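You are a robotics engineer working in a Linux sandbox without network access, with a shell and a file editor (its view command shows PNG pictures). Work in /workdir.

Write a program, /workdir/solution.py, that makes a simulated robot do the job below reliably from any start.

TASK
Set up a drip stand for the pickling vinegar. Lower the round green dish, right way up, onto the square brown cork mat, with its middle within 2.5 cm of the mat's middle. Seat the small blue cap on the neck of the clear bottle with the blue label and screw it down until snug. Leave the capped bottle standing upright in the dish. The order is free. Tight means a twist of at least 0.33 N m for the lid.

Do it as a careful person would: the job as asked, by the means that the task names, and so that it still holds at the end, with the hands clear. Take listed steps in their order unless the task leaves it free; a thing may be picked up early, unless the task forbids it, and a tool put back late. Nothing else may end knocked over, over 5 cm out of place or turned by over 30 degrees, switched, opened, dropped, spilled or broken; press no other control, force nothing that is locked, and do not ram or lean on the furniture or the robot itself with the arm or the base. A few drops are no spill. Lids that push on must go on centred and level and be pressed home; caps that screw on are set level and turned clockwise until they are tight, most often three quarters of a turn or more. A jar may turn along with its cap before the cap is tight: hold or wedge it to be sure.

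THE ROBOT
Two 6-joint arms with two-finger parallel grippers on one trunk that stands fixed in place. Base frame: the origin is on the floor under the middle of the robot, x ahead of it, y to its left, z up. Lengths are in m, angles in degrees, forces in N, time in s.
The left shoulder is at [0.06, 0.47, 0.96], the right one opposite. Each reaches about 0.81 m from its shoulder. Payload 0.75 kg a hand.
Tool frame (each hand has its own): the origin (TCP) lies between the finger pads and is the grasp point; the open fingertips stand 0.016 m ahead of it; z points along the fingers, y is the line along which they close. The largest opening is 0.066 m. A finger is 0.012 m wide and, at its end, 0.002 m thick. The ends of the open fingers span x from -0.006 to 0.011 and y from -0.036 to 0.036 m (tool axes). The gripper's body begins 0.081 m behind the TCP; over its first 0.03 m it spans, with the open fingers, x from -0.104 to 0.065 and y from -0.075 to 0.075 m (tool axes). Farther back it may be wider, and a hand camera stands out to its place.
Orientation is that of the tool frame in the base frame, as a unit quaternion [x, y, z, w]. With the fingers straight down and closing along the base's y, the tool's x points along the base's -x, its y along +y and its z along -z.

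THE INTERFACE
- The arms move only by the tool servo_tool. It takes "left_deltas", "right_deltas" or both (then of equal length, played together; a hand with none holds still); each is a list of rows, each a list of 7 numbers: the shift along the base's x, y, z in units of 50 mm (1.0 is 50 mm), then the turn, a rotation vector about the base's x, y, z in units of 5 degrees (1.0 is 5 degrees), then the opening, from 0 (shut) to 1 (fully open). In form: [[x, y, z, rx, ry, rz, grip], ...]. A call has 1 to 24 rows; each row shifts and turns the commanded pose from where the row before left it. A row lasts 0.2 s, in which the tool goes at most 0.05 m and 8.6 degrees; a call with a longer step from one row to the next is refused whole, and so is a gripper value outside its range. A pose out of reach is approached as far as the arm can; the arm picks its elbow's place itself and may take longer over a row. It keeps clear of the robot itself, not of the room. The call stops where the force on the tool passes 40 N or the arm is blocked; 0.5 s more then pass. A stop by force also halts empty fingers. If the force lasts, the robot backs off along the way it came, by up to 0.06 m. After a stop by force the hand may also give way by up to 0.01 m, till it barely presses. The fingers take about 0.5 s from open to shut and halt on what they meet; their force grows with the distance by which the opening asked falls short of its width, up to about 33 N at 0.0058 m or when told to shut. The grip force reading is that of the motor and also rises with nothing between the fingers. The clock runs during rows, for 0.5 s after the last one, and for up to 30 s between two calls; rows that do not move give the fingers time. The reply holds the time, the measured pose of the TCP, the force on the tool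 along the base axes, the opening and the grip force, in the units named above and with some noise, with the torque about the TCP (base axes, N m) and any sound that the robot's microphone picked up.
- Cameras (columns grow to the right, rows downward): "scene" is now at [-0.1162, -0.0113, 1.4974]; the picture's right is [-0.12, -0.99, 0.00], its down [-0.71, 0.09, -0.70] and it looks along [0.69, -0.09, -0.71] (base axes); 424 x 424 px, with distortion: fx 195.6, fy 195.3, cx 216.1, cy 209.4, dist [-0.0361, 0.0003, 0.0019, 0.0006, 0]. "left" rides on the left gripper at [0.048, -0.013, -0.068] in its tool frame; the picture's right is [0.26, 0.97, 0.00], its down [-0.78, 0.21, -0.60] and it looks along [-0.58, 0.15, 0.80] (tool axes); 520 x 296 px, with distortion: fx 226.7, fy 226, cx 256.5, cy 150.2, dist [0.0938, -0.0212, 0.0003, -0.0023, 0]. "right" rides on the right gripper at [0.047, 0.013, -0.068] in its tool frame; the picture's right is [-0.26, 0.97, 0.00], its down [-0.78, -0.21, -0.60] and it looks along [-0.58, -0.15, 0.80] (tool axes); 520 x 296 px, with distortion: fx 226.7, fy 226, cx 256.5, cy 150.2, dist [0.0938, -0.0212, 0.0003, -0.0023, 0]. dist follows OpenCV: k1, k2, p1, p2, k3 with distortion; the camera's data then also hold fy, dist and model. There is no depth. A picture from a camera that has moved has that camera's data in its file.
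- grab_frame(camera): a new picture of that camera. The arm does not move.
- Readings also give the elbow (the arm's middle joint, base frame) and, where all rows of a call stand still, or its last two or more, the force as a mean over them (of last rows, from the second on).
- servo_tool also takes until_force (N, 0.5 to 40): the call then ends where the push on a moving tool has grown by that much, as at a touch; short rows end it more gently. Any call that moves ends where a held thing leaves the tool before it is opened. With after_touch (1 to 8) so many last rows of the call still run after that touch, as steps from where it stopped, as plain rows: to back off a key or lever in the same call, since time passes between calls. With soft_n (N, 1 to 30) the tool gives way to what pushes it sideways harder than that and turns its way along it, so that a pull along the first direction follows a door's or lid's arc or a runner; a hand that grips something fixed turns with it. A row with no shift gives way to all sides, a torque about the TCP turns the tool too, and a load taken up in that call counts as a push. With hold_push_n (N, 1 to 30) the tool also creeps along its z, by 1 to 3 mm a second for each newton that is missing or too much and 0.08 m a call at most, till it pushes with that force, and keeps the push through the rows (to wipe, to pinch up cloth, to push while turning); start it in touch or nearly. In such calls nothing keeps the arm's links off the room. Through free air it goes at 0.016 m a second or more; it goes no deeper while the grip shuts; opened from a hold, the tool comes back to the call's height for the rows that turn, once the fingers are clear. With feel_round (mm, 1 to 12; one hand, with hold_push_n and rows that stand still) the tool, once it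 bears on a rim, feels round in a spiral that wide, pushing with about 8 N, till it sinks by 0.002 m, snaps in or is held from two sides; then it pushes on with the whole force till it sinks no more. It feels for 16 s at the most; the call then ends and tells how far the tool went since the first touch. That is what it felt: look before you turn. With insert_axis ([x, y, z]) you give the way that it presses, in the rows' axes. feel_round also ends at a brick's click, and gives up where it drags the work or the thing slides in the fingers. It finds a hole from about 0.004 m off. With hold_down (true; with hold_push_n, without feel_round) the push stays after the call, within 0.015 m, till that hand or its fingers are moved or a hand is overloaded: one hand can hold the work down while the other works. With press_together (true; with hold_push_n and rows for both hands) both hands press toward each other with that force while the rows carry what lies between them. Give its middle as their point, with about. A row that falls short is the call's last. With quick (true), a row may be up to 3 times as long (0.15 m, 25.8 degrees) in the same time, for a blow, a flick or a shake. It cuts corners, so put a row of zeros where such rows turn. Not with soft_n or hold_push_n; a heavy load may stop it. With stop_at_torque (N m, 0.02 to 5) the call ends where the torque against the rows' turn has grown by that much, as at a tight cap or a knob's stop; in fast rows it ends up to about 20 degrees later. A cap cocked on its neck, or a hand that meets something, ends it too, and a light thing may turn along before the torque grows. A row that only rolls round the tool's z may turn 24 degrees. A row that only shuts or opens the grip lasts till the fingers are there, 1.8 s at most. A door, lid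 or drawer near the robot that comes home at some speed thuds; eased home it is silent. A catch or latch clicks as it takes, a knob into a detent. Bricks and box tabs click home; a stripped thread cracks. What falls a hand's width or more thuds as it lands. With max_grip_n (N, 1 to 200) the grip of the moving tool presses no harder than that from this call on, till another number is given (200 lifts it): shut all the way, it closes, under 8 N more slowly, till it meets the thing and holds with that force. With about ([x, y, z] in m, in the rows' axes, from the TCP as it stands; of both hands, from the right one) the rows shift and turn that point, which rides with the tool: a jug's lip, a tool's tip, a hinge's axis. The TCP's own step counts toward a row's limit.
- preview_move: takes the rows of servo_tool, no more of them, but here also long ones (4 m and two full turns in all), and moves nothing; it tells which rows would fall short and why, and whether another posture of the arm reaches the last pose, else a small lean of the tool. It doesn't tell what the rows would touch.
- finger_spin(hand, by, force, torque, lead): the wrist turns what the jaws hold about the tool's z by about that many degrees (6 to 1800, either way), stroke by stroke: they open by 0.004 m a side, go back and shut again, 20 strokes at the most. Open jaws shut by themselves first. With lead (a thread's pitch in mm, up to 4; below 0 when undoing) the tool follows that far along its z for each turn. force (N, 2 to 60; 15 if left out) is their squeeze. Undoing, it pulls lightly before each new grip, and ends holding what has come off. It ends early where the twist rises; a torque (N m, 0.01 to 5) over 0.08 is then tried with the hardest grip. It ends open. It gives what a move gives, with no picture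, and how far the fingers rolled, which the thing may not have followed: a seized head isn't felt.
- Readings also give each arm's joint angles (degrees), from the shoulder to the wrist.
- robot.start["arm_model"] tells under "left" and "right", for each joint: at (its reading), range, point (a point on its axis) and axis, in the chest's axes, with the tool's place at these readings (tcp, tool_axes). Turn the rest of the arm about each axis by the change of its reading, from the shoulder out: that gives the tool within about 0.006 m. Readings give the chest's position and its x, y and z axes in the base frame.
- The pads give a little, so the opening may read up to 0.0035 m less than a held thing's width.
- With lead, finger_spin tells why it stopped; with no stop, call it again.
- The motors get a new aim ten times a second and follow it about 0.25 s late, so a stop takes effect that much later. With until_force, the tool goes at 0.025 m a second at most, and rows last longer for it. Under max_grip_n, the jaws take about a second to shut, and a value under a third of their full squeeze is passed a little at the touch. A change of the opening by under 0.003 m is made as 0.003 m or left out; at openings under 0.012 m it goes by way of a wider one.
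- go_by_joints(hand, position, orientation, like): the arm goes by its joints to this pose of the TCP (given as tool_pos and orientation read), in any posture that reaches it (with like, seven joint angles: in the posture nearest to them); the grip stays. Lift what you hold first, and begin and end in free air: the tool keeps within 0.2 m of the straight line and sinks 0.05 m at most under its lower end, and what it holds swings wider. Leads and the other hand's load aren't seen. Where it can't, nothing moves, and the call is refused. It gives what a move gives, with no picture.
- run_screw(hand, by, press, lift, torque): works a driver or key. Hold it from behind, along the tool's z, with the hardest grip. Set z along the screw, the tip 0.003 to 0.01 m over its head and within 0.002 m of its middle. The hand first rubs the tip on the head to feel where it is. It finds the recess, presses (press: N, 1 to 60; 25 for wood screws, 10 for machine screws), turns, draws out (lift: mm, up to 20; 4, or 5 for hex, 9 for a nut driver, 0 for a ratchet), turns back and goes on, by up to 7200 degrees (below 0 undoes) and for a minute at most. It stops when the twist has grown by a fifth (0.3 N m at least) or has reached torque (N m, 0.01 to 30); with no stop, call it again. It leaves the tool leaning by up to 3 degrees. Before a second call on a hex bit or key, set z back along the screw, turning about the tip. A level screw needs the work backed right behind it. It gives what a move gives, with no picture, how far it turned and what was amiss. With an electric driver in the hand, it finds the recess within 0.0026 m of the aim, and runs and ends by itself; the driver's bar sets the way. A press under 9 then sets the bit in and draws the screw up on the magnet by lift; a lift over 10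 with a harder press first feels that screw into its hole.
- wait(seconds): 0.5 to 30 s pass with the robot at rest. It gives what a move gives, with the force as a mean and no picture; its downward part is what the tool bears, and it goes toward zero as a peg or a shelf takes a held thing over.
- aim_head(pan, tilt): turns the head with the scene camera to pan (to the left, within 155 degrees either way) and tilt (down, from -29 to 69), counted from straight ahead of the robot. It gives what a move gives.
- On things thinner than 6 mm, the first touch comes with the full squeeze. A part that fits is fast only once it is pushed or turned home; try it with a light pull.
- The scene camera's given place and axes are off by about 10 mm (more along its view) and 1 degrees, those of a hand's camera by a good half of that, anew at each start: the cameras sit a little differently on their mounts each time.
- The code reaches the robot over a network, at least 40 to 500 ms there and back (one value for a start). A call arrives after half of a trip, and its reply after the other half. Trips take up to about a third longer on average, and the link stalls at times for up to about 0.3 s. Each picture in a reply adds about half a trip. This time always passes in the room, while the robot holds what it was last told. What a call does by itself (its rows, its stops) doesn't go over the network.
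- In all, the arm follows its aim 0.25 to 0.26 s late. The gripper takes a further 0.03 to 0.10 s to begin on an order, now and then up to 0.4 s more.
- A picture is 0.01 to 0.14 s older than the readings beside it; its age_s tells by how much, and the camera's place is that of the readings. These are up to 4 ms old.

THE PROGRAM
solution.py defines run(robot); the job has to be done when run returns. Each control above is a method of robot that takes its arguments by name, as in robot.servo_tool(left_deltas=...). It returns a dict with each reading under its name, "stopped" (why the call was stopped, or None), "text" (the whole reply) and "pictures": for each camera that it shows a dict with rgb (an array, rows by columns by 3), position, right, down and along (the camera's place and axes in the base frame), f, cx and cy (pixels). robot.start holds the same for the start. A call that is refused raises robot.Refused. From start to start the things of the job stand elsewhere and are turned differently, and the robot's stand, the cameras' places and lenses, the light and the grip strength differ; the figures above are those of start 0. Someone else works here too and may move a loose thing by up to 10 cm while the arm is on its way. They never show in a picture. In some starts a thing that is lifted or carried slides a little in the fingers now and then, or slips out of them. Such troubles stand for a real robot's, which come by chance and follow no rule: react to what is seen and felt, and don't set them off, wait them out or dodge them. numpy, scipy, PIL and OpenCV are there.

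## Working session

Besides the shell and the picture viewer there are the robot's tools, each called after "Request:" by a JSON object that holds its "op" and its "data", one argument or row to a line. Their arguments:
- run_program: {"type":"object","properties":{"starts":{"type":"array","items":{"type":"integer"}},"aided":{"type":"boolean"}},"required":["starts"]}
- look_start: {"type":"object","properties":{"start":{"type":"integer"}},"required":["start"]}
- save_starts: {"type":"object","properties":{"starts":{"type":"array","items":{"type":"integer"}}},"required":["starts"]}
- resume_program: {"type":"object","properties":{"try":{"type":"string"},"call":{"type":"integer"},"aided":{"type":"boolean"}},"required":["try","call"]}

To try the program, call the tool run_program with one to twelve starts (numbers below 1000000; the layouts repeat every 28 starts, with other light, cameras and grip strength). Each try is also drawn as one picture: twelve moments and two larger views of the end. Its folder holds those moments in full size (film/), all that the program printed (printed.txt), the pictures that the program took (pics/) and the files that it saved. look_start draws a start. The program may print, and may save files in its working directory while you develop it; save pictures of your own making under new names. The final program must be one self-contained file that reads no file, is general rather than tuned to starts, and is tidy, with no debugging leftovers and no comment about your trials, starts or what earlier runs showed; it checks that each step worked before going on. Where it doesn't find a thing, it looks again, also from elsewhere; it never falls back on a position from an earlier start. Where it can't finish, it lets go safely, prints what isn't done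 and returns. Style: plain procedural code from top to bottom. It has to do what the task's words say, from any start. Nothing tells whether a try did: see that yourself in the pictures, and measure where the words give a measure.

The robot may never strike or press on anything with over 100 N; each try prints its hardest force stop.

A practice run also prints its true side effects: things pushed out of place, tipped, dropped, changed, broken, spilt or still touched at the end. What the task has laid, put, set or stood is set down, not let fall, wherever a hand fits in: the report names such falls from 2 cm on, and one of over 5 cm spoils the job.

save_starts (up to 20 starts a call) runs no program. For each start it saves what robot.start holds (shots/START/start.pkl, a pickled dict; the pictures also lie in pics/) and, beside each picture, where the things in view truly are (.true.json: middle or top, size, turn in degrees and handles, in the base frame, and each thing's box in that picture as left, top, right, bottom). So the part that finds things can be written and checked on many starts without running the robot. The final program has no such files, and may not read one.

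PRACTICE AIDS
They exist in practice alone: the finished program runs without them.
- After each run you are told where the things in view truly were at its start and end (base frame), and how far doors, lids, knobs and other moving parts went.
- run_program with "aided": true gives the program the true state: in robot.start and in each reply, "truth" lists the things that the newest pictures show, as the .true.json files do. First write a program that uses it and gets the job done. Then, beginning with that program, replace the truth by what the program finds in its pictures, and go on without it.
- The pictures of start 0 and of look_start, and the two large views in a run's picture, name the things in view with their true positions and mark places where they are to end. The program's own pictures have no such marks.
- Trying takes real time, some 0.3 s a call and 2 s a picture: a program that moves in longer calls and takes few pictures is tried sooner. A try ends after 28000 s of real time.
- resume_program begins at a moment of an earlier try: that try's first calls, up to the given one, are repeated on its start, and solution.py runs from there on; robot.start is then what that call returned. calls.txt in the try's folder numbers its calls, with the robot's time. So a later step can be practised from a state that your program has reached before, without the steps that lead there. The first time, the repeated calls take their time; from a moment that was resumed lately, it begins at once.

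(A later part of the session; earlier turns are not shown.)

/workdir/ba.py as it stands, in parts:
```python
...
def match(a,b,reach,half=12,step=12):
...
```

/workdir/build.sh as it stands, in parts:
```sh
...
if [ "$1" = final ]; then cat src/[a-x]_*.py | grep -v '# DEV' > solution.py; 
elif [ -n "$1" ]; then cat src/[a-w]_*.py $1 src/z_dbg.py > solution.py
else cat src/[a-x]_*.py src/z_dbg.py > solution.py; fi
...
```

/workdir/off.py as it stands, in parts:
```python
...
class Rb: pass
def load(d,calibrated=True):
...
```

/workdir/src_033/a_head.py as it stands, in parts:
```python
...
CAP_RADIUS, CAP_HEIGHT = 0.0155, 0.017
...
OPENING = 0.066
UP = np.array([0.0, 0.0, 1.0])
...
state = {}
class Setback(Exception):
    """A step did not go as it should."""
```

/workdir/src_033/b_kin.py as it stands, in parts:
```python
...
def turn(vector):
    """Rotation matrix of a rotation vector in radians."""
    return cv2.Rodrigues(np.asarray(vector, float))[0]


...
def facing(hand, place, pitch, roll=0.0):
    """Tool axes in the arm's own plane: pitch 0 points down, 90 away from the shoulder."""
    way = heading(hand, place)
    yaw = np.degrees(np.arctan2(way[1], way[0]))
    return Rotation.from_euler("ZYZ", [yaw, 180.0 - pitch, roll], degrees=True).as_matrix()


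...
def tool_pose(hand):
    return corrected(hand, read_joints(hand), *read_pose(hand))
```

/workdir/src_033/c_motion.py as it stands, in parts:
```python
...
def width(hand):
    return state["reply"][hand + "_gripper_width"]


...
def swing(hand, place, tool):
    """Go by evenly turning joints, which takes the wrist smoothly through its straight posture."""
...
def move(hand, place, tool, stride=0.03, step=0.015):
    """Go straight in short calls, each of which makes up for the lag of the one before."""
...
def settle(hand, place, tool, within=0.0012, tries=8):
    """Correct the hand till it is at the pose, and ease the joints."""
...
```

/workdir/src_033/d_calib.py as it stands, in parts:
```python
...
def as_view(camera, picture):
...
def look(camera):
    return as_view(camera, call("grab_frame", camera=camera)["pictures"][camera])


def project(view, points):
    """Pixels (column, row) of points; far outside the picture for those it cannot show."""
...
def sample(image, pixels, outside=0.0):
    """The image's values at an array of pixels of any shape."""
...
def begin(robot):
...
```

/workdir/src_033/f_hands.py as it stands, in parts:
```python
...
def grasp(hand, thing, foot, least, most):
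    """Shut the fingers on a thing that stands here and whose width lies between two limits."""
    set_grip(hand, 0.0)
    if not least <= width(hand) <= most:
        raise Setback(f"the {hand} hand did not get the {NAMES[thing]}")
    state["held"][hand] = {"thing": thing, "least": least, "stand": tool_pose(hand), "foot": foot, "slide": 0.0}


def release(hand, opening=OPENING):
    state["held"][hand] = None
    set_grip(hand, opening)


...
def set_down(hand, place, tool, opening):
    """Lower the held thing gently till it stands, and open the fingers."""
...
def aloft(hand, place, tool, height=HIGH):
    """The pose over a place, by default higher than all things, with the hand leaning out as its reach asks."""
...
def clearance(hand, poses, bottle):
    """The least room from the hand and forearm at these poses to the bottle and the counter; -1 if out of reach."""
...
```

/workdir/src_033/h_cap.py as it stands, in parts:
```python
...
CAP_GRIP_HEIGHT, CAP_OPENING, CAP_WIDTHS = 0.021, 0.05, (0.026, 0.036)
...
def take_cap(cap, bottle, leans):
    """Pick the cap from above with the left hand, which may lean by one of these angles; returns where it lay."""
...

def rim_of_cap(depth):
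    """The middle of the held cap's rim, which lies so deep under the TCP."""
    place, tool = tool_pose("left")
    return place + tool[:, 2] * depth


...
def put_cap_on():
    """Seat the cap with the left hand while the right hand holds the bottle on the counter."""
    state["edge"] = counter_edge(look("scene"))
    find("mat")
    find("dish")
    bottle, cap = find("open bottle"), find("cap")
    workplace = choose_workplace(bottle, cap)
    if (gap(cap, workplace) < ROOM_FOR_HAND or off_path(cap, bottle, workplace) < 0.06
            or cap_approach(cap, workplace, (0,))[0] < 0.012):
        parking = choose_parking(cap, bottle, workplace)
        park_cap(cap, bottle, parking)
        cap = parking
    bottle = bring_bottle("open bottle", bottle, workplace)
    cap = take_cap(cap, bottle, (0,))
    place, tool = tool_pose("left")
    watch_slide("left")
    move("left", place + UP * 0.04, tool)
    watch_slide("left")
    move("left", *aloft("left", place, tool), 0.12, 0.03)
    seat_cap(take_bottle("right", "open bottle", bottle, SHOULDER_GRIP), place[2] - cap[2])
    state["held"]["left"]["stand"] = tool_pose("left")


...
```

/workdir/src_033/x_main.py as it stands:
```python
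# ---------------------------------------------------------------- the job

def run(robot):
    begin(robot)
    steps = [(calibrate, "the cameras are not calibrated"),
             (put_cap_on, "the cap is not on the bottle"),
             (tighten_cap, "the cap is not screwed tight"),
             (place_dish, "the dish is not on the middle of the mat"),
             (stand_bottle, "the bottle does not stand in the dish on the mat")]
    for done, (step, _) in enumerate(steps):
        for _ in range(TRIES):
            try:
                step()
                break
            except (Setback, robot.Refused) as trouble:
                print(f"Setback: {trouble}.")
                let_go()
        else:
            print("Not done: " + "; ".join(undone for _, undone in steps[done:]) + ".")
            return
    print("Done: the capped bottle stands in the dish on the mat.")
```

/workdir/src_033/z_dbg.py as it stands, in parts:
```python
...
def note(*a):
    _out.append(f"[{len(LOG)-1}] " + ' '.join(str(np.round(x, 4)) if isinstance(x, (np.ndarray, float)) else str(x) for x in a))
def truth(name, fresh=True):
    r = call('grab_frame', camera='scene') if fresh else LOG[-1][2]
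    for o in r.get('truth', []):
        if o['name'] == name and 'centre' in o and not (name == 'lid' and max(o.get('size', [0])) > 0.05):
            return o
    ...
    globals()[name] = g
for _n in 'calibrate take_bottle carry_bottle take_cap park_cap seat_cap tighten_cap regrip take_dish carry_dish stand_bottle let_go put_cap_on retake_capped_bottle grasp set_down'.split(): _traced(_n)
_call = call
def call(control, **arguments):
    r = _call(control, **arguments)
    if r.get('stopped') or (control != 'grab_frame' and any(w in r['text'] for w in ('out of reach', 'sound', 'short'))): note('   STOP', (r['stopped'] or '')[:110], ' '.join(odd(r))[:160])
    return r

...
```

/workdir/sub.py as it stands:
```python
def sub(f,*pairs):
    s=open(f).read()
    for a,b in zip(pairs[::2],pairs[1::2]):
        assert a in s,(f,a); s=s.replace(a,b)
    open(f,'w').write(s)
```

```bash
cd /workdir && cat > t67.py <<'E'
from off import *
import re
out={0:[],1:[]}
for d in sorted(glob.glob('runs/029_*')+glob.glob('runs/03[123]_*')):
    L=pickle.load(open(d+'/log.pkl','rb')); s=pickle.load(open(d+'/state.pkl','rb')); rb=Rb(); rb.start=L[0][2]; begin(rb); state['offsets']=s['offsets']; state['mounts']=s['mounts']
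    N=open(d+'/notes.txt').read().split('\n'); n=9
    for l in N:
        if '> take_cap' in l: n=0
        m=re.match(r'\[(\d+)\] see cap left \[(.*?)\]',l)
        if m and n<2:
            cap=np.array(m.group(2).split(),float)
            k=int(m.group(1)); state['reply']=[r for n_,kw,r in L[:k+1] if 'left_tool_pos' in r][-1]
            view=as_view('left',L[k][2]['pictures']['left'])
            angles=np.linspace(0,2*np.pi,24,endpoint=False); circle=np.c_[np.cos(angles),np.sin(angles),0*angles]
            a,b=(sample(view["rgb"], project(view, cap+UP*CAP_HEIGHT+circle*r))[:, 2].mean() for r in (0.006,0.0143))
            out[n].append((float(round(a/b,2)),d[5:],k,int(a),int(b))); n+=1
for o in out.values():
    o.sort(); print(len(o)); print(*o[:5],sep='\n'); print(o[-1])
E
python3 t67.py
```

```text
50
(0.42, '032_start16', 113, 16, 39)
(0.48, '032_start7', 71, 24, 51)
(0.76, '033_start129', 53, 32, 42)
(0.9, '031_start117', 120, 44, 49)
(0.92, '029_start110', 123, 52, 57)
(1.25, '033_start126', 37, 104, 83)
50
(0.23, '032_start7', 79, 8, 37)
(0.6, '032_start16', 120, 16, 27)
(0.67, '033_start123', 91, 55, 82)
(0.7, '033_start122', 44, 61, 88)
(0.73, '029_start108', 46, 47, 64)
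(1.37, '033_start126', 44, 112, 81)
```

```bash
cd /workdir && python3 - <<'E'
from sub import sub
sub('t67.py','''a,b=(sample(view["rgb"], project(view, cap+UP*CAP_HEIGHT+circle*r))[:, 2].mean() for r in (0.006,0.0143))''',
'''a,b=(np.percentile(sample(view["rgb"], project(view, cap+UP*CAP_HEIGHT+circle*r))[:, 2],q) for r,q in ((0.007,20),(0.0143,50)))''')
E
python3 t67.py; grep "see cap" runs/033_start129/notes.txt | head -8 | cut -c1-80
```

```text
50
(0.11, '032_start16', 113, 4, 40)
(0.18, '032_start7', 71, 10, 60)
(0.58, '031_start114', 39, 51, 88)
(0.77, '033_start129', 53, 29, 38)
(0.8, '033_start131', 73, 58, 73)
(1.28, '029_start108', 39, 100, 78)
50
(0.13, '032_start7', 79, 5, 39)
(0.23, '032_start16', 120, 6, 26)
(0.57, '033_start123', 91, 48, 85)
(0.59, '031_start118', 132, 43, 73)
(0.6, '032_start7', 45, 47, 78)
(1.22, '029_start110', 48, 107, 87)
[31] see cap scene None fit 0.18
[35] see cap left None fit 0.00
[39] see cap right None fit 0.00
[47] see cap left [0.4207 0.2227 0.91  ] fit 0.53
[53] see cap left [0.4202 0.2222 0.91  ] fit 0.75
[62] see cap left [0.4198 0.2222 0.91  ] fit 0.75
[128] see cap left [0.4504 0.3204 0.91  ] fit 0.73
[135] see cap left [0.4504 0.3196 0.91  ] fit 0.63
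```

```bash
cd /workdir && python3 - <<'E'
from sub import sub
sub('src/h_cap.py', '''def rim_of_cap(depth):''', '''def lies_on_back(cap):
    """Whether the left hand's camera looks into the cap's hollow, which is much darker than its rim."""
    view, angles = look("left"), np.arange(24) * np.pi / 12
    circle = np.c_[np.cos(angles), np.sin(angles), 0 * angles]
    middle, rim = (sample(view["rgb"], project(view, cap + UP * CAP_HEIGHT + circle * radius))[:, 2]
                   for radius in (0.007, CAP_RADIUS - 0.0012))
    return np.percentile(middle, 20) < 0.36 * np.median(rim)


def fingertips_at(cap, height, angle, lean):
    """The left hand's pose, rolled by an angle and leaning, with its fingertips so high over the cap's place."""
    tool = facing("left", cap, 0.0, angle) @ turn([0.0, np.radians(lean), 0.0])
    return cap + UP * height - tool[:, 2] * 0.012, tool


def turn_over(cap, bottle):
    """Right the gripped cap by two quarter turns; between them it stands on its side."""
    before, after = 40.0, -46.0
    rooms = {angle: clearance("left", [fingertips_at(cap, 0.014, angle, lean) for lean in (before, 0.0, after)], bottle)
             for angle in range(-150, 151, 15)}
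    angle = max(rooms, key=lambda angle: min(rooms[angle], 0.02) - 1e-5 * abs(angle))
    if rooms[angle] < 0.003:
        raise Setback("the hand has no room to turn the cap over")
    release("left", CAP_OPENING)
    move("left", *aloft("left", *tool_pose("left")), 0.06, 0.03)
    swing("left", *aloft("left", *fingertips_at(cap, 0.04, angle, 0.0)))
    move("left", *fingertips_at(cap, 0.04, angle, 0.0), 0.06, 0.03)
    for gripped, left in ((0.011, 0.017), (0.0155, 0.013)):
        for height in (0.024, gripped):
            move("left", *fingertips_at(cap, height, angle, before), 0.016, 0.008)
            settle("left", *fingertips_at(cap, height, angle, before))
        grasp("left", "cap", cap, *CAP_WIDTHS)
        for lean in (before, after):
            move("left", *fingertips_at(cap, 0.028, angle, lean))
        settle("left", *fingertips_at(cap, 0.025, angle, after), 0.002)
        set_down("left", *fingertips_at(cap, left, angle, after), CAP_OPENING)
    move("left", *fingertips_at(cap, 0.04, angle, after))


def rim_of_cap(depth):''',
'''    cap = take_cap(cap, bottle, (0,))
    place''', '''    cap = take_cap(cap, bottle, (0,))
    if lies_on_back(cap):
        turn_over(cap, bottle)
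        raise Setback("the cap lay on its back and had to be turned over")
    place''')
sub('src/z_dbg.py', "retake_capped_bottle grasp", "turn_over retake_capped_bottle grasp")
E
cat src/x_main.py > exp7.py && cat >> exp7.py <<'E'

_drops = []
_ws0 = watch_slide
def watch_slide(hand):
    h = state['held'][hand]
    rise = tool_pose(hand)[0][2] - h['stand'][0][2]
    if h['thing'] == 'cap' and 'flipped' not in state and len(_drops) < 4 and 0.03 < rise < 0.1:
        _drops.append(rise); note('DROP', rise)
        g = (width(hand) + 0.005) / OPENING
        try:
            call('servo_tool', left_deltas=[[0]*6 + [g]] * 3); set_grip(hand, 0.0)
        finally:
            o = truth('lid'); note('after drop', o and (o['centre'], o['tilt']))
    _ws0(hand)
_sg0 = set_grip
def set_grip(hand, opening):
    _sg0(hand, opening)
    if state.get('flipped') == 1:
        call('grab_frame', camera='left'); o = truth('lid', False); p, T = tool_pose('left')
        note('FLIP grip', opening, width(hand), 'tips', p + T[:, 2] * .012, o and (o['centre'], o['tilt']))
_to0 = turn_over
def turn_over(*a):
    state['flipped'] = 1
    try: _to0(*a)
    finally: state['flipped'] = 2
def place_dish(*a): pass
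def stand_bottle(): pass
TRIES = 10
E
./build.sh exp7.py
```

```text
built
```

Request:
{"op": "run_program", "data": {
  "starts": [7,16,5],
  "aided": true
}}

```text
start 7: the program ran to its end; ended at 321 s after 302 calls; force stops 0; side effects: none; picture: runs/034_start7/film.png
truly, at the start (base frame, m): nut dish middle [0.45, -0.229, 0.93], turned -17.0 degrees; cork trivet middle [0.385, -0.013, 0.913], turned -123.0 degrees; condiment bottle middle [0.302, 0.172, 1.026], turned 3.0 degrees; nut dish top [0.45, -0.229, 0.914], turned -17.0 degrees; apple ring middle [0.31, -0.53, 0.913], turned -90.0 degrees; apple ring middle [0.385, -0.53, 0.913], turned -90.0 degrees; lid middle [0.37, 0.32, 0.919], turned -90.0 degrees; apple ring middle [0.46, -0.53, 0.913], turned -90.0 degrees; popping corn cup middle [0.34, 0.7, 0.94], turned -90.0 degrees; lid middle [0.63, -0.51, 0.999], turned -90.0 degrees; screw-top jelly jar middle [0.63, -0.51, 0.956], turned -90.0 degrees; popper switch middle [0.463, 0.78, 0.954], turned to 0.0 degrees (shut 0.0, open 60.0); pint canning jar middle [0.6, -0.28, 0.971], turned -90.0 degrees; dehydrator top tray middle [0.597, -0.76, 1.077], slid to 0.0 (shut 0.0, open 0.19); popper hood middle [0.548, 0.819, 1.169], turned to -0.0 degrees (shut 0.0, open 100.0); jar cabinet right drawer middle [0.462, 0.474, 0.755], slid to 0.0 (shut 0.0, open 0.368)
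truly, at the end (base frame, m): nut dish middle [0.45, -0.229, 0.93], turned -17.0 degrees; cork trivet middle [0.385, -0.013, 0.913], turned -123.0 degrees; condiment bottle middle [0.305, 0.171, 1.026], turned -6.0 degrees; nut dish top [0.45, -0.229, 0.914], turned -17.0 degrees; lid middle [0.305, 0.171, 1.138], turned 151.0 degrees; apple ring middle [0.31, -0.53, 0.913], turned -90.0 degrees; apple ring middle [0.385, -0.53, 0.913], turned -90.0 degrees; apple ring middle [0.46, -0.53, 0.913], turned -90.0 degrees; popping corn cup middle [0.34, 0.7, 0.94], turned -90.0 degrees; lid middle [0.63, -0.51, 0.999], turned -90.0 degrees; popper hood middle [0.548, 0.819, 1.169], turned to -0.0 degrees (shut 0.0, open 100.0); screw-top jelly jar middle [0.63, -0.51, 0.956], turned -90.0 degrees; popper switch middle [0.463, 0.78, 0.954], turned to 0.0 degrees (shut 0.0, open 60.0); dehydrator top tray middle [0.597, -0.76, 1.077], slid to 0.0 (shut 0.0, open 0.19)
truly, parts that move: popper switch turns from 0 (shut) to 60 (open) degrees: 0 at the start, 0 to 0 on the way, 0 at the end; dehydrator top tray slides from 0 (shut) to 190 (open) mm: 0 at the start, 0 to 0 on the way, 0 at the end; popper hood turns from 0 (shut) to 100 (open) degrees: -0 at the start, -0 to -0 on the way, -0 at the end; jar cabinet right drawer slides from 0 (shut) to 368 (open) mm: 0 at the start, 0 to 0 on the way, 0 at the end; window cabinet right drawer slides from 0 (shut) to 368 (open) mm: 0 at the start, 0 to 0 on the way, 0 at the end; dehydrator middle tray slides from 0 (shut) to 190 (open) mm: 0 at the start, 0 to 0 on the way, 0 at the end; blind slat turns from 0 (shut) to 72 (open) degrees: 0 at the start, 0 to 0 on the way, 0 at the end; blind slat turns from 0 (shut) to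 72 (open) degrees: 0 at the start, 0 to 0 on the way, 0 at the end
Setback: the cap slipped out of the left hand.
Setback: the cap slipped out of the left hand.
Setback: the cap slipped out of the left hand.
Setback: the cap slipped out of the left hand.
Done: the capped bottle stands in the dish on the mat.

start 16: the program ran to its end; ended at 457 s after 338 calls; force stops 0; side effects: none; picture: runs/034_start16/film.png
truly, at the start (base frame, m): nut dish middle [0.426, -0.157, 0.93], turned -127.0 degrees; cork trivet middle [0.388, 0.03, 0.913], turned -90.0 degrees; condiment bottle middle [0.461, 0.188, 1.026], turned -107.0 degrees; nut dish top [0.426, -0.157, 0.914], turned -127.0 degrees; apple ring middle [0.36, -0.53, 0.913], turned -90.0 degrees; apple ring middle [0.435, -0.53, 0.913], turned -90.0 degrees; lid middle [0.42, 0.32, 0.919], turned -90.0 degrees; apple ring middle [0.51, -0.53, 0.913], turned -90.0 degrees; popping corn cup middle [0.39, 0.7, 0.94], turned -90.0 degrees; lid middle [0.618, -0.45, 0.999], turned -90.0 degrees; screw-top jelly jar middle [0.618, -0.45, 0.956], turned -90.0 degrees; pint canning jar middle [0.588, -0.22, 0.971], turned -90.0 degrees
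truly, at the end (base frame, m): nut dish middle [0.426, -0.157, 0.93], turned -127.0 degrees; cork trivet middle [0.388, 0.03, 0.913], turned -90.0 degrees; condiment bottle middle [0.351, 0.209, 1.026], turned -115.0 degrees; nut dish top [0.426, -0.157, 0.914], turned -127.0 degrees; lid middle [0.351, 0.209, 1.138], turned 143.0 degrees; apple ring middle [0.36, -0.53, 0.913], turned -90.0 degrees; apple ring middle [0.435, -0.53, 0.913], turned -90.0 degrees; popping corn cup middle [0.39, 0.7, 0.94], turned -90.0 degrees; apple ring middle [0.51, -0.53, 0.913], turned -90.0 degrees; lid middle [0.618, -0.45, 0.999], turned -90.0 degrees; screw-top jelly jar middle [0.618, -0.45, 0.956], turned -90.0 degrees
truly, parts that move: jar cabinet right drawer slides from 0 (shut) to 368 (open) mm: 0 at the start, 0 to 0 on the way, 0 at the end; window cabinet right drawer slides from 0 (shut) to 368 (open) mm: 0 at the start, 0 to 0 on the way, 0 at the end; dehydrator top tray slides from 0 (shut) to 190 (open) mm: 0 at the start, 0 to 0 on the way, 0 at the end; popper switch turns from 0 (shut) to 60 (open) degrees: 0 at the start, 0 to 0 on the way, 0 at the end; window cabinet left drawer slides from 0 (shut) to 368 (open) mm: 0 at the start, 0 to 0 on the way, 0 at the end
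Setback: the cap slipped out of the left hand.
Setback: the cap slipped out of the left hand.
Setback: the cap slipped out of the left hand.
Setback: the cap slipped out of the left hand.
Done: the capped bottle stands in the dish on the mat.

start 5: the program ran to its end; ended at 541 s after 432 calls; force stops 0; side effects: none; picture: runs/034_start5/film.png
truly, at the start (base frame, m): nut dish middle [0.368, -0.274, 0.93], turned 82.0 degrees; cork trivet middle [0.329, -0.07, 0.913], turned -90.0 degrees; condiment bottle middle [0.391, 0.142, 1.026], turned -158.0 degrees; nut dish top [0.368, -0.274, 0.914], turned 82.0 degrees; popping corn cup middle [0.34, 0.6, 0.94], turned -90.0 degrees; apple ring middle [0.31, -0.63, 0.913], turned -90.0 degrees; apple ring middle [0.385, -0.63, 0.913], turned -90.0 degrees; lid middle [0.559, -0.55, 0.999], turned -90.0 degrees; apple ring middle [0.46, -0.63, 0.913], turned -90.0 degrees; popper switch middle [0.463, 0.68, 0.954], turned to 0.0 degrees (shut 0.0, open 60.0); pint canning jar middle [0.529, -0.32, 0.971], turned -90.0 degrees; screw-top jelly jar middle [0.559, -0.55, 0.956], turned -90.0 degrees; lid middle [0.37, 0.22, 0.919], turned -90.0 degrees; popper hood middle [0.548, 0.719, 1.169], turned to -0.0 degrees (shut 0.0, open 100.0); hot air popcorn popper middle [0.549, 0.68, 1.02], turned -90.0 degrees; syrup pitcher middle [0.679, -0.573, 0.96], turned -90.0 degrees
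truly, at the end (base frame, m): nut dish middle [0.368, -0.274, 0.93], turned 82.0 degrees; cork trivet middle [0.329, -0.07, 0.913], turned -90.0 degrees; condiment bottle middle [0.335, 0.2, 1.026], turned -159.0 degrees; nut dish top [0.368, -0.274, 0.914], turned 82.0 degrees; lid middle [0.335, 0.2, 1.138], turned 125.0 degrees; popping corn cup middle [0.34, 0.6, 0.94], turned -90.0 degrees; lid middle [0.559, -0.55, 0.999], turned -90.0 degrees; popper hood middle [0.548, 0.719, 1.169], turned to -0.0 degrees (shut 0.0, open 100.0); apple ring middle [0.31, -0.63, 0.913], turned -90.0 degrees; apple ring middle [0.385, -0.63, 0.913], turned -90.0 degrees; popper switch middle [0.463, 0.68, 0.954], turned to 0.0 degrees (shut 0.0, open 60.0); apple ring middle [0.46, -0.63, 0.913], turned -90.0 degrees; pint canning jar middle [0.529, -0.32, 0.971], turned -90.0 degrees; screw-top jelly jar middle [0.559, -0.55, 0.956], turned -90.0 degrees; hot air popcorn popper middle [0.549, 0.68, 1.02], turned -90.0 degrees
truly, parts that move: popper switch turns from 0 (shut) to 60 (open) degrees: 0 at the start, 0 to 0 on the way, 0 at the end; popper hood turns from 0 (shut) to 100 (open) degrees: -0 at the start, -0 to -0 on the way, -0 at the end; blind slat turns from 0 (shut) to 72 (open) degrees: 0 at the start, 0 to 0 on the way, 0 at the end; blind slat turns from 0 (shut) to 72 (open) degrees: 0 at the start, 0 to 0 on the way, 0 at the end; blind slat turns from 0 (shut) to 72 (open) degrees: 0 at the start, 0 to 0 on the way, 0 at the end; blind slat turns from 0 (shut) to 72 (open) degrees: 0 at the start, 0 to 0 on the way, 0 at the end; blind slat turns from 0 (shut) to 72 (open) degrees: 0 at the start, 0 to 0 on the way, 0 at the end; jar cabinet right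 drawer slides from 0 (shut) to 368 (open) mm: 0 at the start, 0 to 0 on the way, 0 at the end
Setback: the cap slipped out of the left hand.
Setback: the cap slipped out of the left hand.
Setback: the cap slipped out of the left hand.
Setback: the cap slipped out of the left hand.
Done: the capped bottle stands in the dish on the mat.
```

```bash
cd /workdir; ls; cat build.sh; wc -l src/*.py; cat src/h_cap.py
```

```text
__pycache__
ba.py
build.sh
dev.py
exp.py
exp1.py
exp2.py
exp3.py
exp4.py
exp5.py
exp6.py
exp7.py
kin.py
lag.pkl
lagdata.py
mkresume.py
mont.py
moved.py
off.py
old_c_motion.py
pics
plot.py
runs
sheet.py
shots
show.py
solution.py
src
src_033
src_old
start0
sub.py
summ.sh
t1.py
t10.py
t11.py
t12.py
t13.py
t14.py
t15.py
t2.py
t20.py
t21.py
t22.py
t23.py
t24.py
t25.py
t26.py
t27.py
t28.py
t29.py
t3.py
t30.py
t31.py
t4.py
t40.py
t41.py
t42.py
t43.py
t44.py
t45.py
t46.py
t47.py
t48.py
t49.py
t5.py
t50.py
t51.py
t52.py
t53.py
t54.py
t55.py
t56.py
t57.py
t58.py
t59.py
t6.py
t60.py
t61.py
t62.py
t63.py
t64.py
t65.py
t66.py
t67.py
t7.py
t8.py
t9.py
#!/bin/bash
# build.sh [exp file]: dev build; build.sh final: the deliverable
cd /workdir
if [ "$1" = final ]; then cat src/[a-x]_*.py | grep -v '# DEV' > solution.py; 
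elif [ -n "$1" ]; then cat src/[a-w]_*.py $1 src/z_dbg.py > solution.py
else cat src/[a-x]_*.py src/z_dbg.py > solution.py; fi
python3 -m py_compile solution.py && echo built
   35 src/a_head.py
  111 src/b_kin.py
  118 src/c_motion.py
  201 src/d_calib.py
  163 src/e_see.py
  190 src/f_hands.py
   78 src/g_bottle.py
  258 src/h_cap.py
   73 src/i_dish.py
   21 src/x_main.py
   93 src/z_dbg.py
 1341 total
# ---------------------------------------------------------------- the cap

CAP_GRIP_HEIGHT, CAP_OPENING, CAP_WIDTHS = 0.021, 0.05, (0.026, 0.036)
# The left hand's roll at which it has most of a clockwise turn before it.
WOUND_UP = -165.0


def choose_parking(cap, bottle, workplace):
    """A place for the cap near the left shoulder, away from the bottle's way to the workplace."""
    spots = GRID[::5, ::5].reshape(-1, 3)
    reach = gap(spots, SHOULDER["left"])
    usable = ((spots[:, 0] > state["edge"] + 0.06) & (reach > 0.26) & (reach < 0.42) & (spots[:, 1] < 0.5)
              & (off_path(spots, bottle, workplace) > ROOM_FOR_HAND + 0.02)
              & (off_mat(spots, state["seen"]["mat"]) > 0.03))
    if not usable.any():
        raise Setback("there is no free place for the cap")
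    return spots[usable][gap(spots[usable], cap).argmin()]


def cap_approach(cap, bottle, leans):
    """The room beside the bottle and the tool axes of the best way down to the cap; the fingers close level."""
    place, choices = cap + UP * CAP_GRIP_HEIGHT, []
    for lean in leans:
        for angle in range(-150, 151, 15):
            tool = facing("left", cap, 0.0, angle) @ turn([0.0, np.radians(lean), 0.0])
            way = [(place, tool)] + between(place + UP * 0.04, tool, *aloft("left", place, tool), 0.05)
            room = clearance("left", way, bottle)
            choices.append((min(room, 0.025) - 2e-4 * abs(lean) - 2e-5 * abs(angle), room, tool))
    return max(choices, key=lambda choice: choice[0])[1:]


def take_cap(cap, bottle, leans):
    """Pick the cap from above with the left hand, which may lean by one of these angles; returns where it lay."""
    for _ in range(3):
        room, tool = cap_approach(cap, bottle, leans)
        if room < 0.003:
            raise Setback("the hand has no room at the cap")
        swing("left", *aloft("left", cap, tool))
        move("left", cap + UP * (CAP_GRIP_HEIGHT + 0.04), tool, 0.09, 0.03)
        settle("left", cap + UP * (CAP_GRIP_HEIGHT + 0.04), tool, 0.002)
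        seen = see("cap", look("left"), cap)
        if seen is None:
            raise Setback("the cap is not where it was")
        shift, cap = gap(seen, cap), seen
        if shift < 0.012:
            break
        move("left", *aloft("left", *tool_pose("left")), 0.12, 0.03)
    else:
        raise Setback("the cap does not stay in its place")
    set_grip("left", CAP_OPENING)
    place = cap + UP * (CAP_GRIP_HEIGHT - 0.007) - tool[:, 2] * 0.007
    settle("left", place + UP * 0.025, tool, 0.002)
    move("left", place, tool, 0.016, 0.008)
    settle("left", place, tool)
    seen = see("cap", look("left"), cap, 0.02)
    if seen is None or gap(seen, cap) > 0.005:
        raise Setback("the cap is not between the fingers")
    grasp("left", "cap", seen, *CAP_WIDTHS)
    return seen


def park_cap(cap, bottle, parking):
    cap = take_cap(cap, bottle, (0, 15, -15, 30, -30, 42, -42))
    start, tool = tool_pose("left")
    carry("left", start + parking - cap, tool, 0.016, CAP_OPENING)
    withdraw("left")


def lies_on_back(cap):
    """Whether the left hand's camera looks into the cap's hollow, which is much darker than its rim."""
    view, angles = look("left"), np.arange(24) * np.pi / 12
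    circle = np.c_[np.cos(angles), np.sin(angles), 0 * angles]
    middle, rim = (sample(view["rgb"], project(view, cap + UP * CAP_HEIGHT + circle * radius))[:, 2]
                   for radius in (0.007, CAP_RADIUS - 0.0012))
    return np.percentile(middle, 20) < 0.36 * np.median(rim)


def fingertips_at(cap, height, angle, lean):
    """The left hand's pose, rolled by an angle and leaning, with its fingertips so high over the cap's place."""
    tool = facing("left", cap, 0.0, angle) @ turn([0.0, np.radians(lean), 0.0])
    return cap + UP * height - tool[:, 2] * 0.012, tool


def turn_over(cap, bottle):
    """Right the gripped cap by two quarter turns; between them it stands on its side."""
    before, after = 40.0, -46.0
    rooms = {angle: clearance("left", [fingertips_at(cap, 0.014, angle, lean) for lean in (before, 0.0, after)], bottle)
             for angle in range(-150, 151, 15)}
    angle = max(rooms, key=lambda angle: min(rooms[angle], 0.02) - 1e-5 * abs(angle))
    if rooms[angle] < 0.003:
        raise Setback("the hand has no room to turn the cap over")
    release("left", CAP_OPENING)
    move("left", *aloft("left", *tool_pose("left")), 0.06, 0.03)
    swing("left", *aloft("left", *fingertips_at(cap, 0.04, angle, 0.0)))
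    move("left", *fingertips_at(cap, 0.04, angle, 0.0), 0.06, 0.03)
    for gripped, left in ((0.011, 0.017), (0.0155, 0.013)):
        for height in (0.024, gripped):
            move("left", *fingertips_at(cap, height, angle, before), 0.016, 0.008)
            settle("left", *fingertips_at(cap, height, angle, before))
        grasp("left", "cap", cap, *CAP_WIDTHS)
        for lean in (before, after):
            move("left", *fingertips_at(cap, 0.028, angle, lean))
        settle("left", *fingertips_at(cap, 0.025, angle, after), 0.002)
        set_down("left", *fingertips_at(cap, left, angle, after), CAP_OPENING)
    move("left", *fingertips_at(cap, 0.04, angle, after))


def rim_of_cap(depth):
    """The middle of the held cap's rim, which lies so deep under the TCP."""
    place, tool = tool_pose("left")
    return place + tool[:, 2] * depth


def aim_at_neck(bottle, depth):
    """Where the held cap's rim has to go to be on the neck, from one picture that shows them both."""
    view, rim = look("left"), rim_of_cap(depth)
    sight = unit(rim - view["place"])
    side = unit(np.cross(sight, UP))
    pose, fit = search("cap", view, rim, np.c_[[side, np.cross(sight, side), sight], np.zeros(3)] * 0.01, 0.002)
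    neck = see("ring", view, bottle, 0.015)
    if fit < 0.25 or neck is None:
        raise Setback("the cap is not to be seen over the neck")
    ray = pose[:3] + UP * CAP_HEIGHT / 2 - view["place"]
    cap = view["place"] + ray * (rim[2] + CAP_HEIGHT / 2 - view["place"][2]) / ray[2]
    return at(rim + neck - cap, bottle[2] + BOTTLE_HEIGHT)


def lower_cap(aim, depth):
    """Steer the held cap down on a place in short steps till it bears; returns how far below the place it is then."""
    heights = [np.inf, np.inf]
    while len(heights) < 30:
        place, tool = tool_pose("left")
        free = follow({"left": [posture("left", place + at(0.6 * (aim - rim_of_cap(depth)), -0.0015), tool)]})
        heights.append(rim_of_cap(depth)[2] - aim[2])
        if not free or heights[-1] < 0.005 and heights[-3] - heights[-1] < 0.0007:
            break
    return -heights[-1]


def seat_cap(bottle, depth):
    """Line the held cap up with the neck by eye and lower it; if it stays on the rim, lift it and try beside that."""
    tool = facing("left", bottle, 0.0, WOUND_UP)
    swing("left", *aloft("left", bottle - heading("left", bottle) * 0.04, tool))
    watch_slide("left")
    neck = bottle + UP * BOTTLE_HEIGHT
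    for attempt in range(16):
        for _ in range(3):
            over = neck + UP * (depth + 0.017) - tool[:, 0] * 0.004
            move("left", over, tool)
            settle("left", over, tool, 0.002, 3)
            seen = aim_at_neck(bottle, depth)
            shift, neck = gap(seen, neck), seen
            if shift < 0.003:
                break
        spiral = turn(UP * -2.4 * attempt) @ tool[:, 0] * 0.0007 * np.sqrt(attempt)
        if lower_cap(neck + spiral, depth) > 0.006:
            return
        move("left", tool_pose("left")[0] + UP * 0.012, tool)
    raise Setback("the cap does not go on the neck")


def twist():
    """The clockwise twist that the left hand reads."""
    return -np.dot(state["reply"]["left_moment"], read_pose("left")[1][:, 2])


def roll(place, by):
    """Turn the left wrist clockwise while the hand is kept upright at a place."""
    goal, now = posture("left", place, facing("left", place, 0.0)), read_joints("left")
    goal[5] = now[5] - np.radians(by)
    follow({"left": np.linspace(now, goal, int(abs(by) / 5.0) + 2)[1:]}, rest=2)


def stand_over(place):
    """Have the left hand upright at a place, whatever its roll."""
    wrist = np.degrees(read_joints("left")[5] + state["offsets"]["left"][5])
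    settle("left", place, facing("left", place, 0.0, -wrist))


def regrip(place, back=0.0):
    """Let the cap sit level on the neck, turn the open hand back by some degrees and take the cap anew."""
    release("left", CAP_OPENING)
    stand_over(place)
    if back:
        roll(place, -back)
        stand_over(place)
    grasp("left", "cap", place - UP * CAP_GRIP_HEIGHT, *CAP_WIDTHS)


def put_cap_on():
    """Seat the cap with the left hand while the right hand holds the bottle on the counter."""
    state["edge"] = counter_edge(look("scene"))
    find("mat")
    find("dish")
    bottle, cap = find("open bottle"), find("cap")
    workplace = choose_workplace(bottle, cap)
    if (gap(cap, workplace) < ROOM_FOR_HAND or off_path(cap, bottle, workplace) < 0.06
            or cap_approach(cap, workplace, (0,))[0] < 0.012):
        parking = choose_parking(cap, bottle, workplace)
        park_cap(cap, bottle, parking)
        cap = parking
    bottle = bring_bottle("open bottle", bottle, workplace)
    cap = take_cap(cap, bottle, (0,))
    if lies_on_back(cap):
        turn_over(cap, bottle)
        raise Setback("the cap lay on its back and had to be turned over")
    place, tool = tool_pose("left")
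    watch_slide("left")
    move("left", place + UP * 0.04, tool)
    watch_slide("left")
    move("left", *aloft("left", place, tool), 0.12, 0.03)
    seat_cap(take_bottle("right", "open bottle", bottle, SHOULDER_GRIP), place[2] - cap[2])
    state["held"]["left"]["stand"] = tool_pose("left")


def retake_capped_bottle():
    """Take hold of the bottle with the right hand and bring the open left hand down round its cap."""
    bottle = find("capped bottle")
    bottle = bring_bottle("capped bottle", bottle, choose_workplace(bottle))
    bottle = take_bottle("right", "capped bottle", bottle, SHOULDER_GRIP)
    tool = facing("left", bottle, 0.0, WOUND_UP)
    swing("left", *aloft("left", bottle - heading("left", bottle) * 0.04, tool))
    for over in (0.035, 0.03):
        settle("left", bottle + UP * (BOTTLE_HEIGHT + over), tool, 0.002)
        bottle = see("head", look("left"), bottle, 0.02)
        if bottle is None:
            raise Setback("the cap is not to be seen on the bottle")
    move("left", bottle + UP * (BOTTLE_HEIGHT + CAP_GRIP_HEIGHT - 0.012), tool, 0.01, 0.005)


def tighten_cap():
    """Turn the seated cap clockwise, in ever finer steps, till the twist has risen well over its running value."""
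    fresh = state["held"]["right"] is not None
    if not fresh:
        retake_capped_bottle()
    place = tool_pose("left")[0]
    regrip(place)
    turned, stiff, twists, running = 0.0, 0.0, [0.0], 0.1
    while turned < 800.0:
        if np.degrees(read_joints("left")[5]) < -160.0:
            regrip(place, 220.0)
        by = 30.0 if fresh and turned < 200.0 else 6.0 if np.mean(twists[-2:]) < running + 0.13 else 2.0
        roll(at(place, min(place[2] - 0.001, tool_pose("left")[0][2])), by)
        turned += by
        twists.append(twist())
        if by == 30.0:
            running = np.clip(np.median(twists[1:]), 0.03, 0.12)
        rise = np.mean(twists[-3:]) - running
        stiff = stiff + by if rise > 0.33 else 0.0
        tnote(turned, rise)  # DEV
        if rise > 0.47 or stiff > 20.0:
            for hand in HANDS:
                release(hand)
                withdraw(hand)
            return
    raise Setback("the cap does not get tight")
```

```bash
cd /workdir; cat exp7.py; cat src/x_main.py; grep -h "after drop" runs/034_*/notes.txt | cut -c1-200
```

```text
# ---------------------------------------------------------------- the job

def run(robot):
    begin(robot)
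    steps = [(calibrate, "the cameras are not calibrated"),
             (put_cap_on, "the cap is not on the bottle"),
             (tighten_cap, "the cap is not screwed tight"),
             (place_dish, "the dish is not on the middle of the mat"),
             (stand_bottle, "the bottle does not stand in the dish on the mat")]
    for done, (step, _) in enumerate(steps):
        for _ in range(TRIES):
            try:
                step()
                break
            except (Setback, robot.Refused) as trouble:
                print(f"Setback: {trouble}.")
                let_go()
        else:
            print("Not done: " + "; ".join(undone for _, undone in steps[done:]) + ".")
            return
    print("Done: the capped bottle stands in the dish on the mat.")

_drops = []
_ws0 = watch_slide
def watch_slide(hand):
    h = state['held'][hand]
    rise = tool_pose(hand)[0][2] - h['stand'][0][2]
    if h['thing'] == 'cap' and 'flipped' not in state and len(_drops) < 4 and 0.03 < rise < 0.1:
        _drops.append(rise); note('DROP', rise)
        g = (width(hand) + 0.005) / OPENING
        try:
            call('servo_tool', left_deltas=[[0]*6 + [g]] * 3); set_grip(hand, 0.0)
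        finally:
            o = truth('lid'); note('after drop', o and (o['centre'], o['tilt']))
    _ws0(hand)
_sg0 = set_grip
def set_grip(hand, opening):
    _sg0(hand, opening)
    if state.get('flipped') == 1:
        call('grab_frame', camera='left'); o = truth('lid', False); p, T = tool_pose('left')
        note('FLIP grip', opening, width(hand), 'tips', p + T[:, 2] * .012, o and (o['centre'], o['tilt']))
_to0 = turn_over
def turn_over(*a):
    state['flipped'] = 1
    try: _to0(*a)
    finally: state['flipped'] = 2
def place_dish(*a): pass
def stand_bottle(): pass
TRIES = 10
# ---------------------------------------------------------------- the job

def run(robot):
    begin(robot)
    steps = [(calibrate, "the cameras are not calibrated"),
             (put_cap_on, "the cap is not on the bottle"),
             (tighten_cap, "the cap is not screwed tight"),
             (place_dish, "the dish is not on the middle of the mat"),
             (stand_bottle, "the bottle does not stand in the dish on the mat")]
    for done, (step, _) in enumerate(steps):
        for _ in range(TRIES):
            try:
                step()
                break
            except (Setback, robot.Refused) as trouble:
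                print(f"Setback: {trouble}.")
                let_go()
        else:
            print("Not done: " + "; ".join(undone for _, undone in steps[done:]) + ".")
            return
    print("Done: the capped bottle stands in the dish on the mat.")
[100] after drop ([0.42, 0.32, 0.919], 0)
[134] after drop ([0.421, 0.321, 0.919], 0)
[170] after drop ([0.423, 0.324, 0.919], 0)
[207] after drop ([0.424, 0.324, 0.919], 0)
[132] after drop ([0.445, 0.299, 0.919], 0)
[182] after drop ([0.447, 0.299, 0.919], 0)
[233] after drop ([0.448, 0.3, 0.919], 0)
[291] after drop ([0.45, 0.301, 0.919], 0)
[54] after drop ([0.371, 0.32, 0.919], 0)
[88] after drop ([0.371, 0.32, 0.919], 0)
[125] after drop ([0.371, 0.321, 0.919], 0)
[162] after drop ([0.371, 0.321, 0.919], 0)
```

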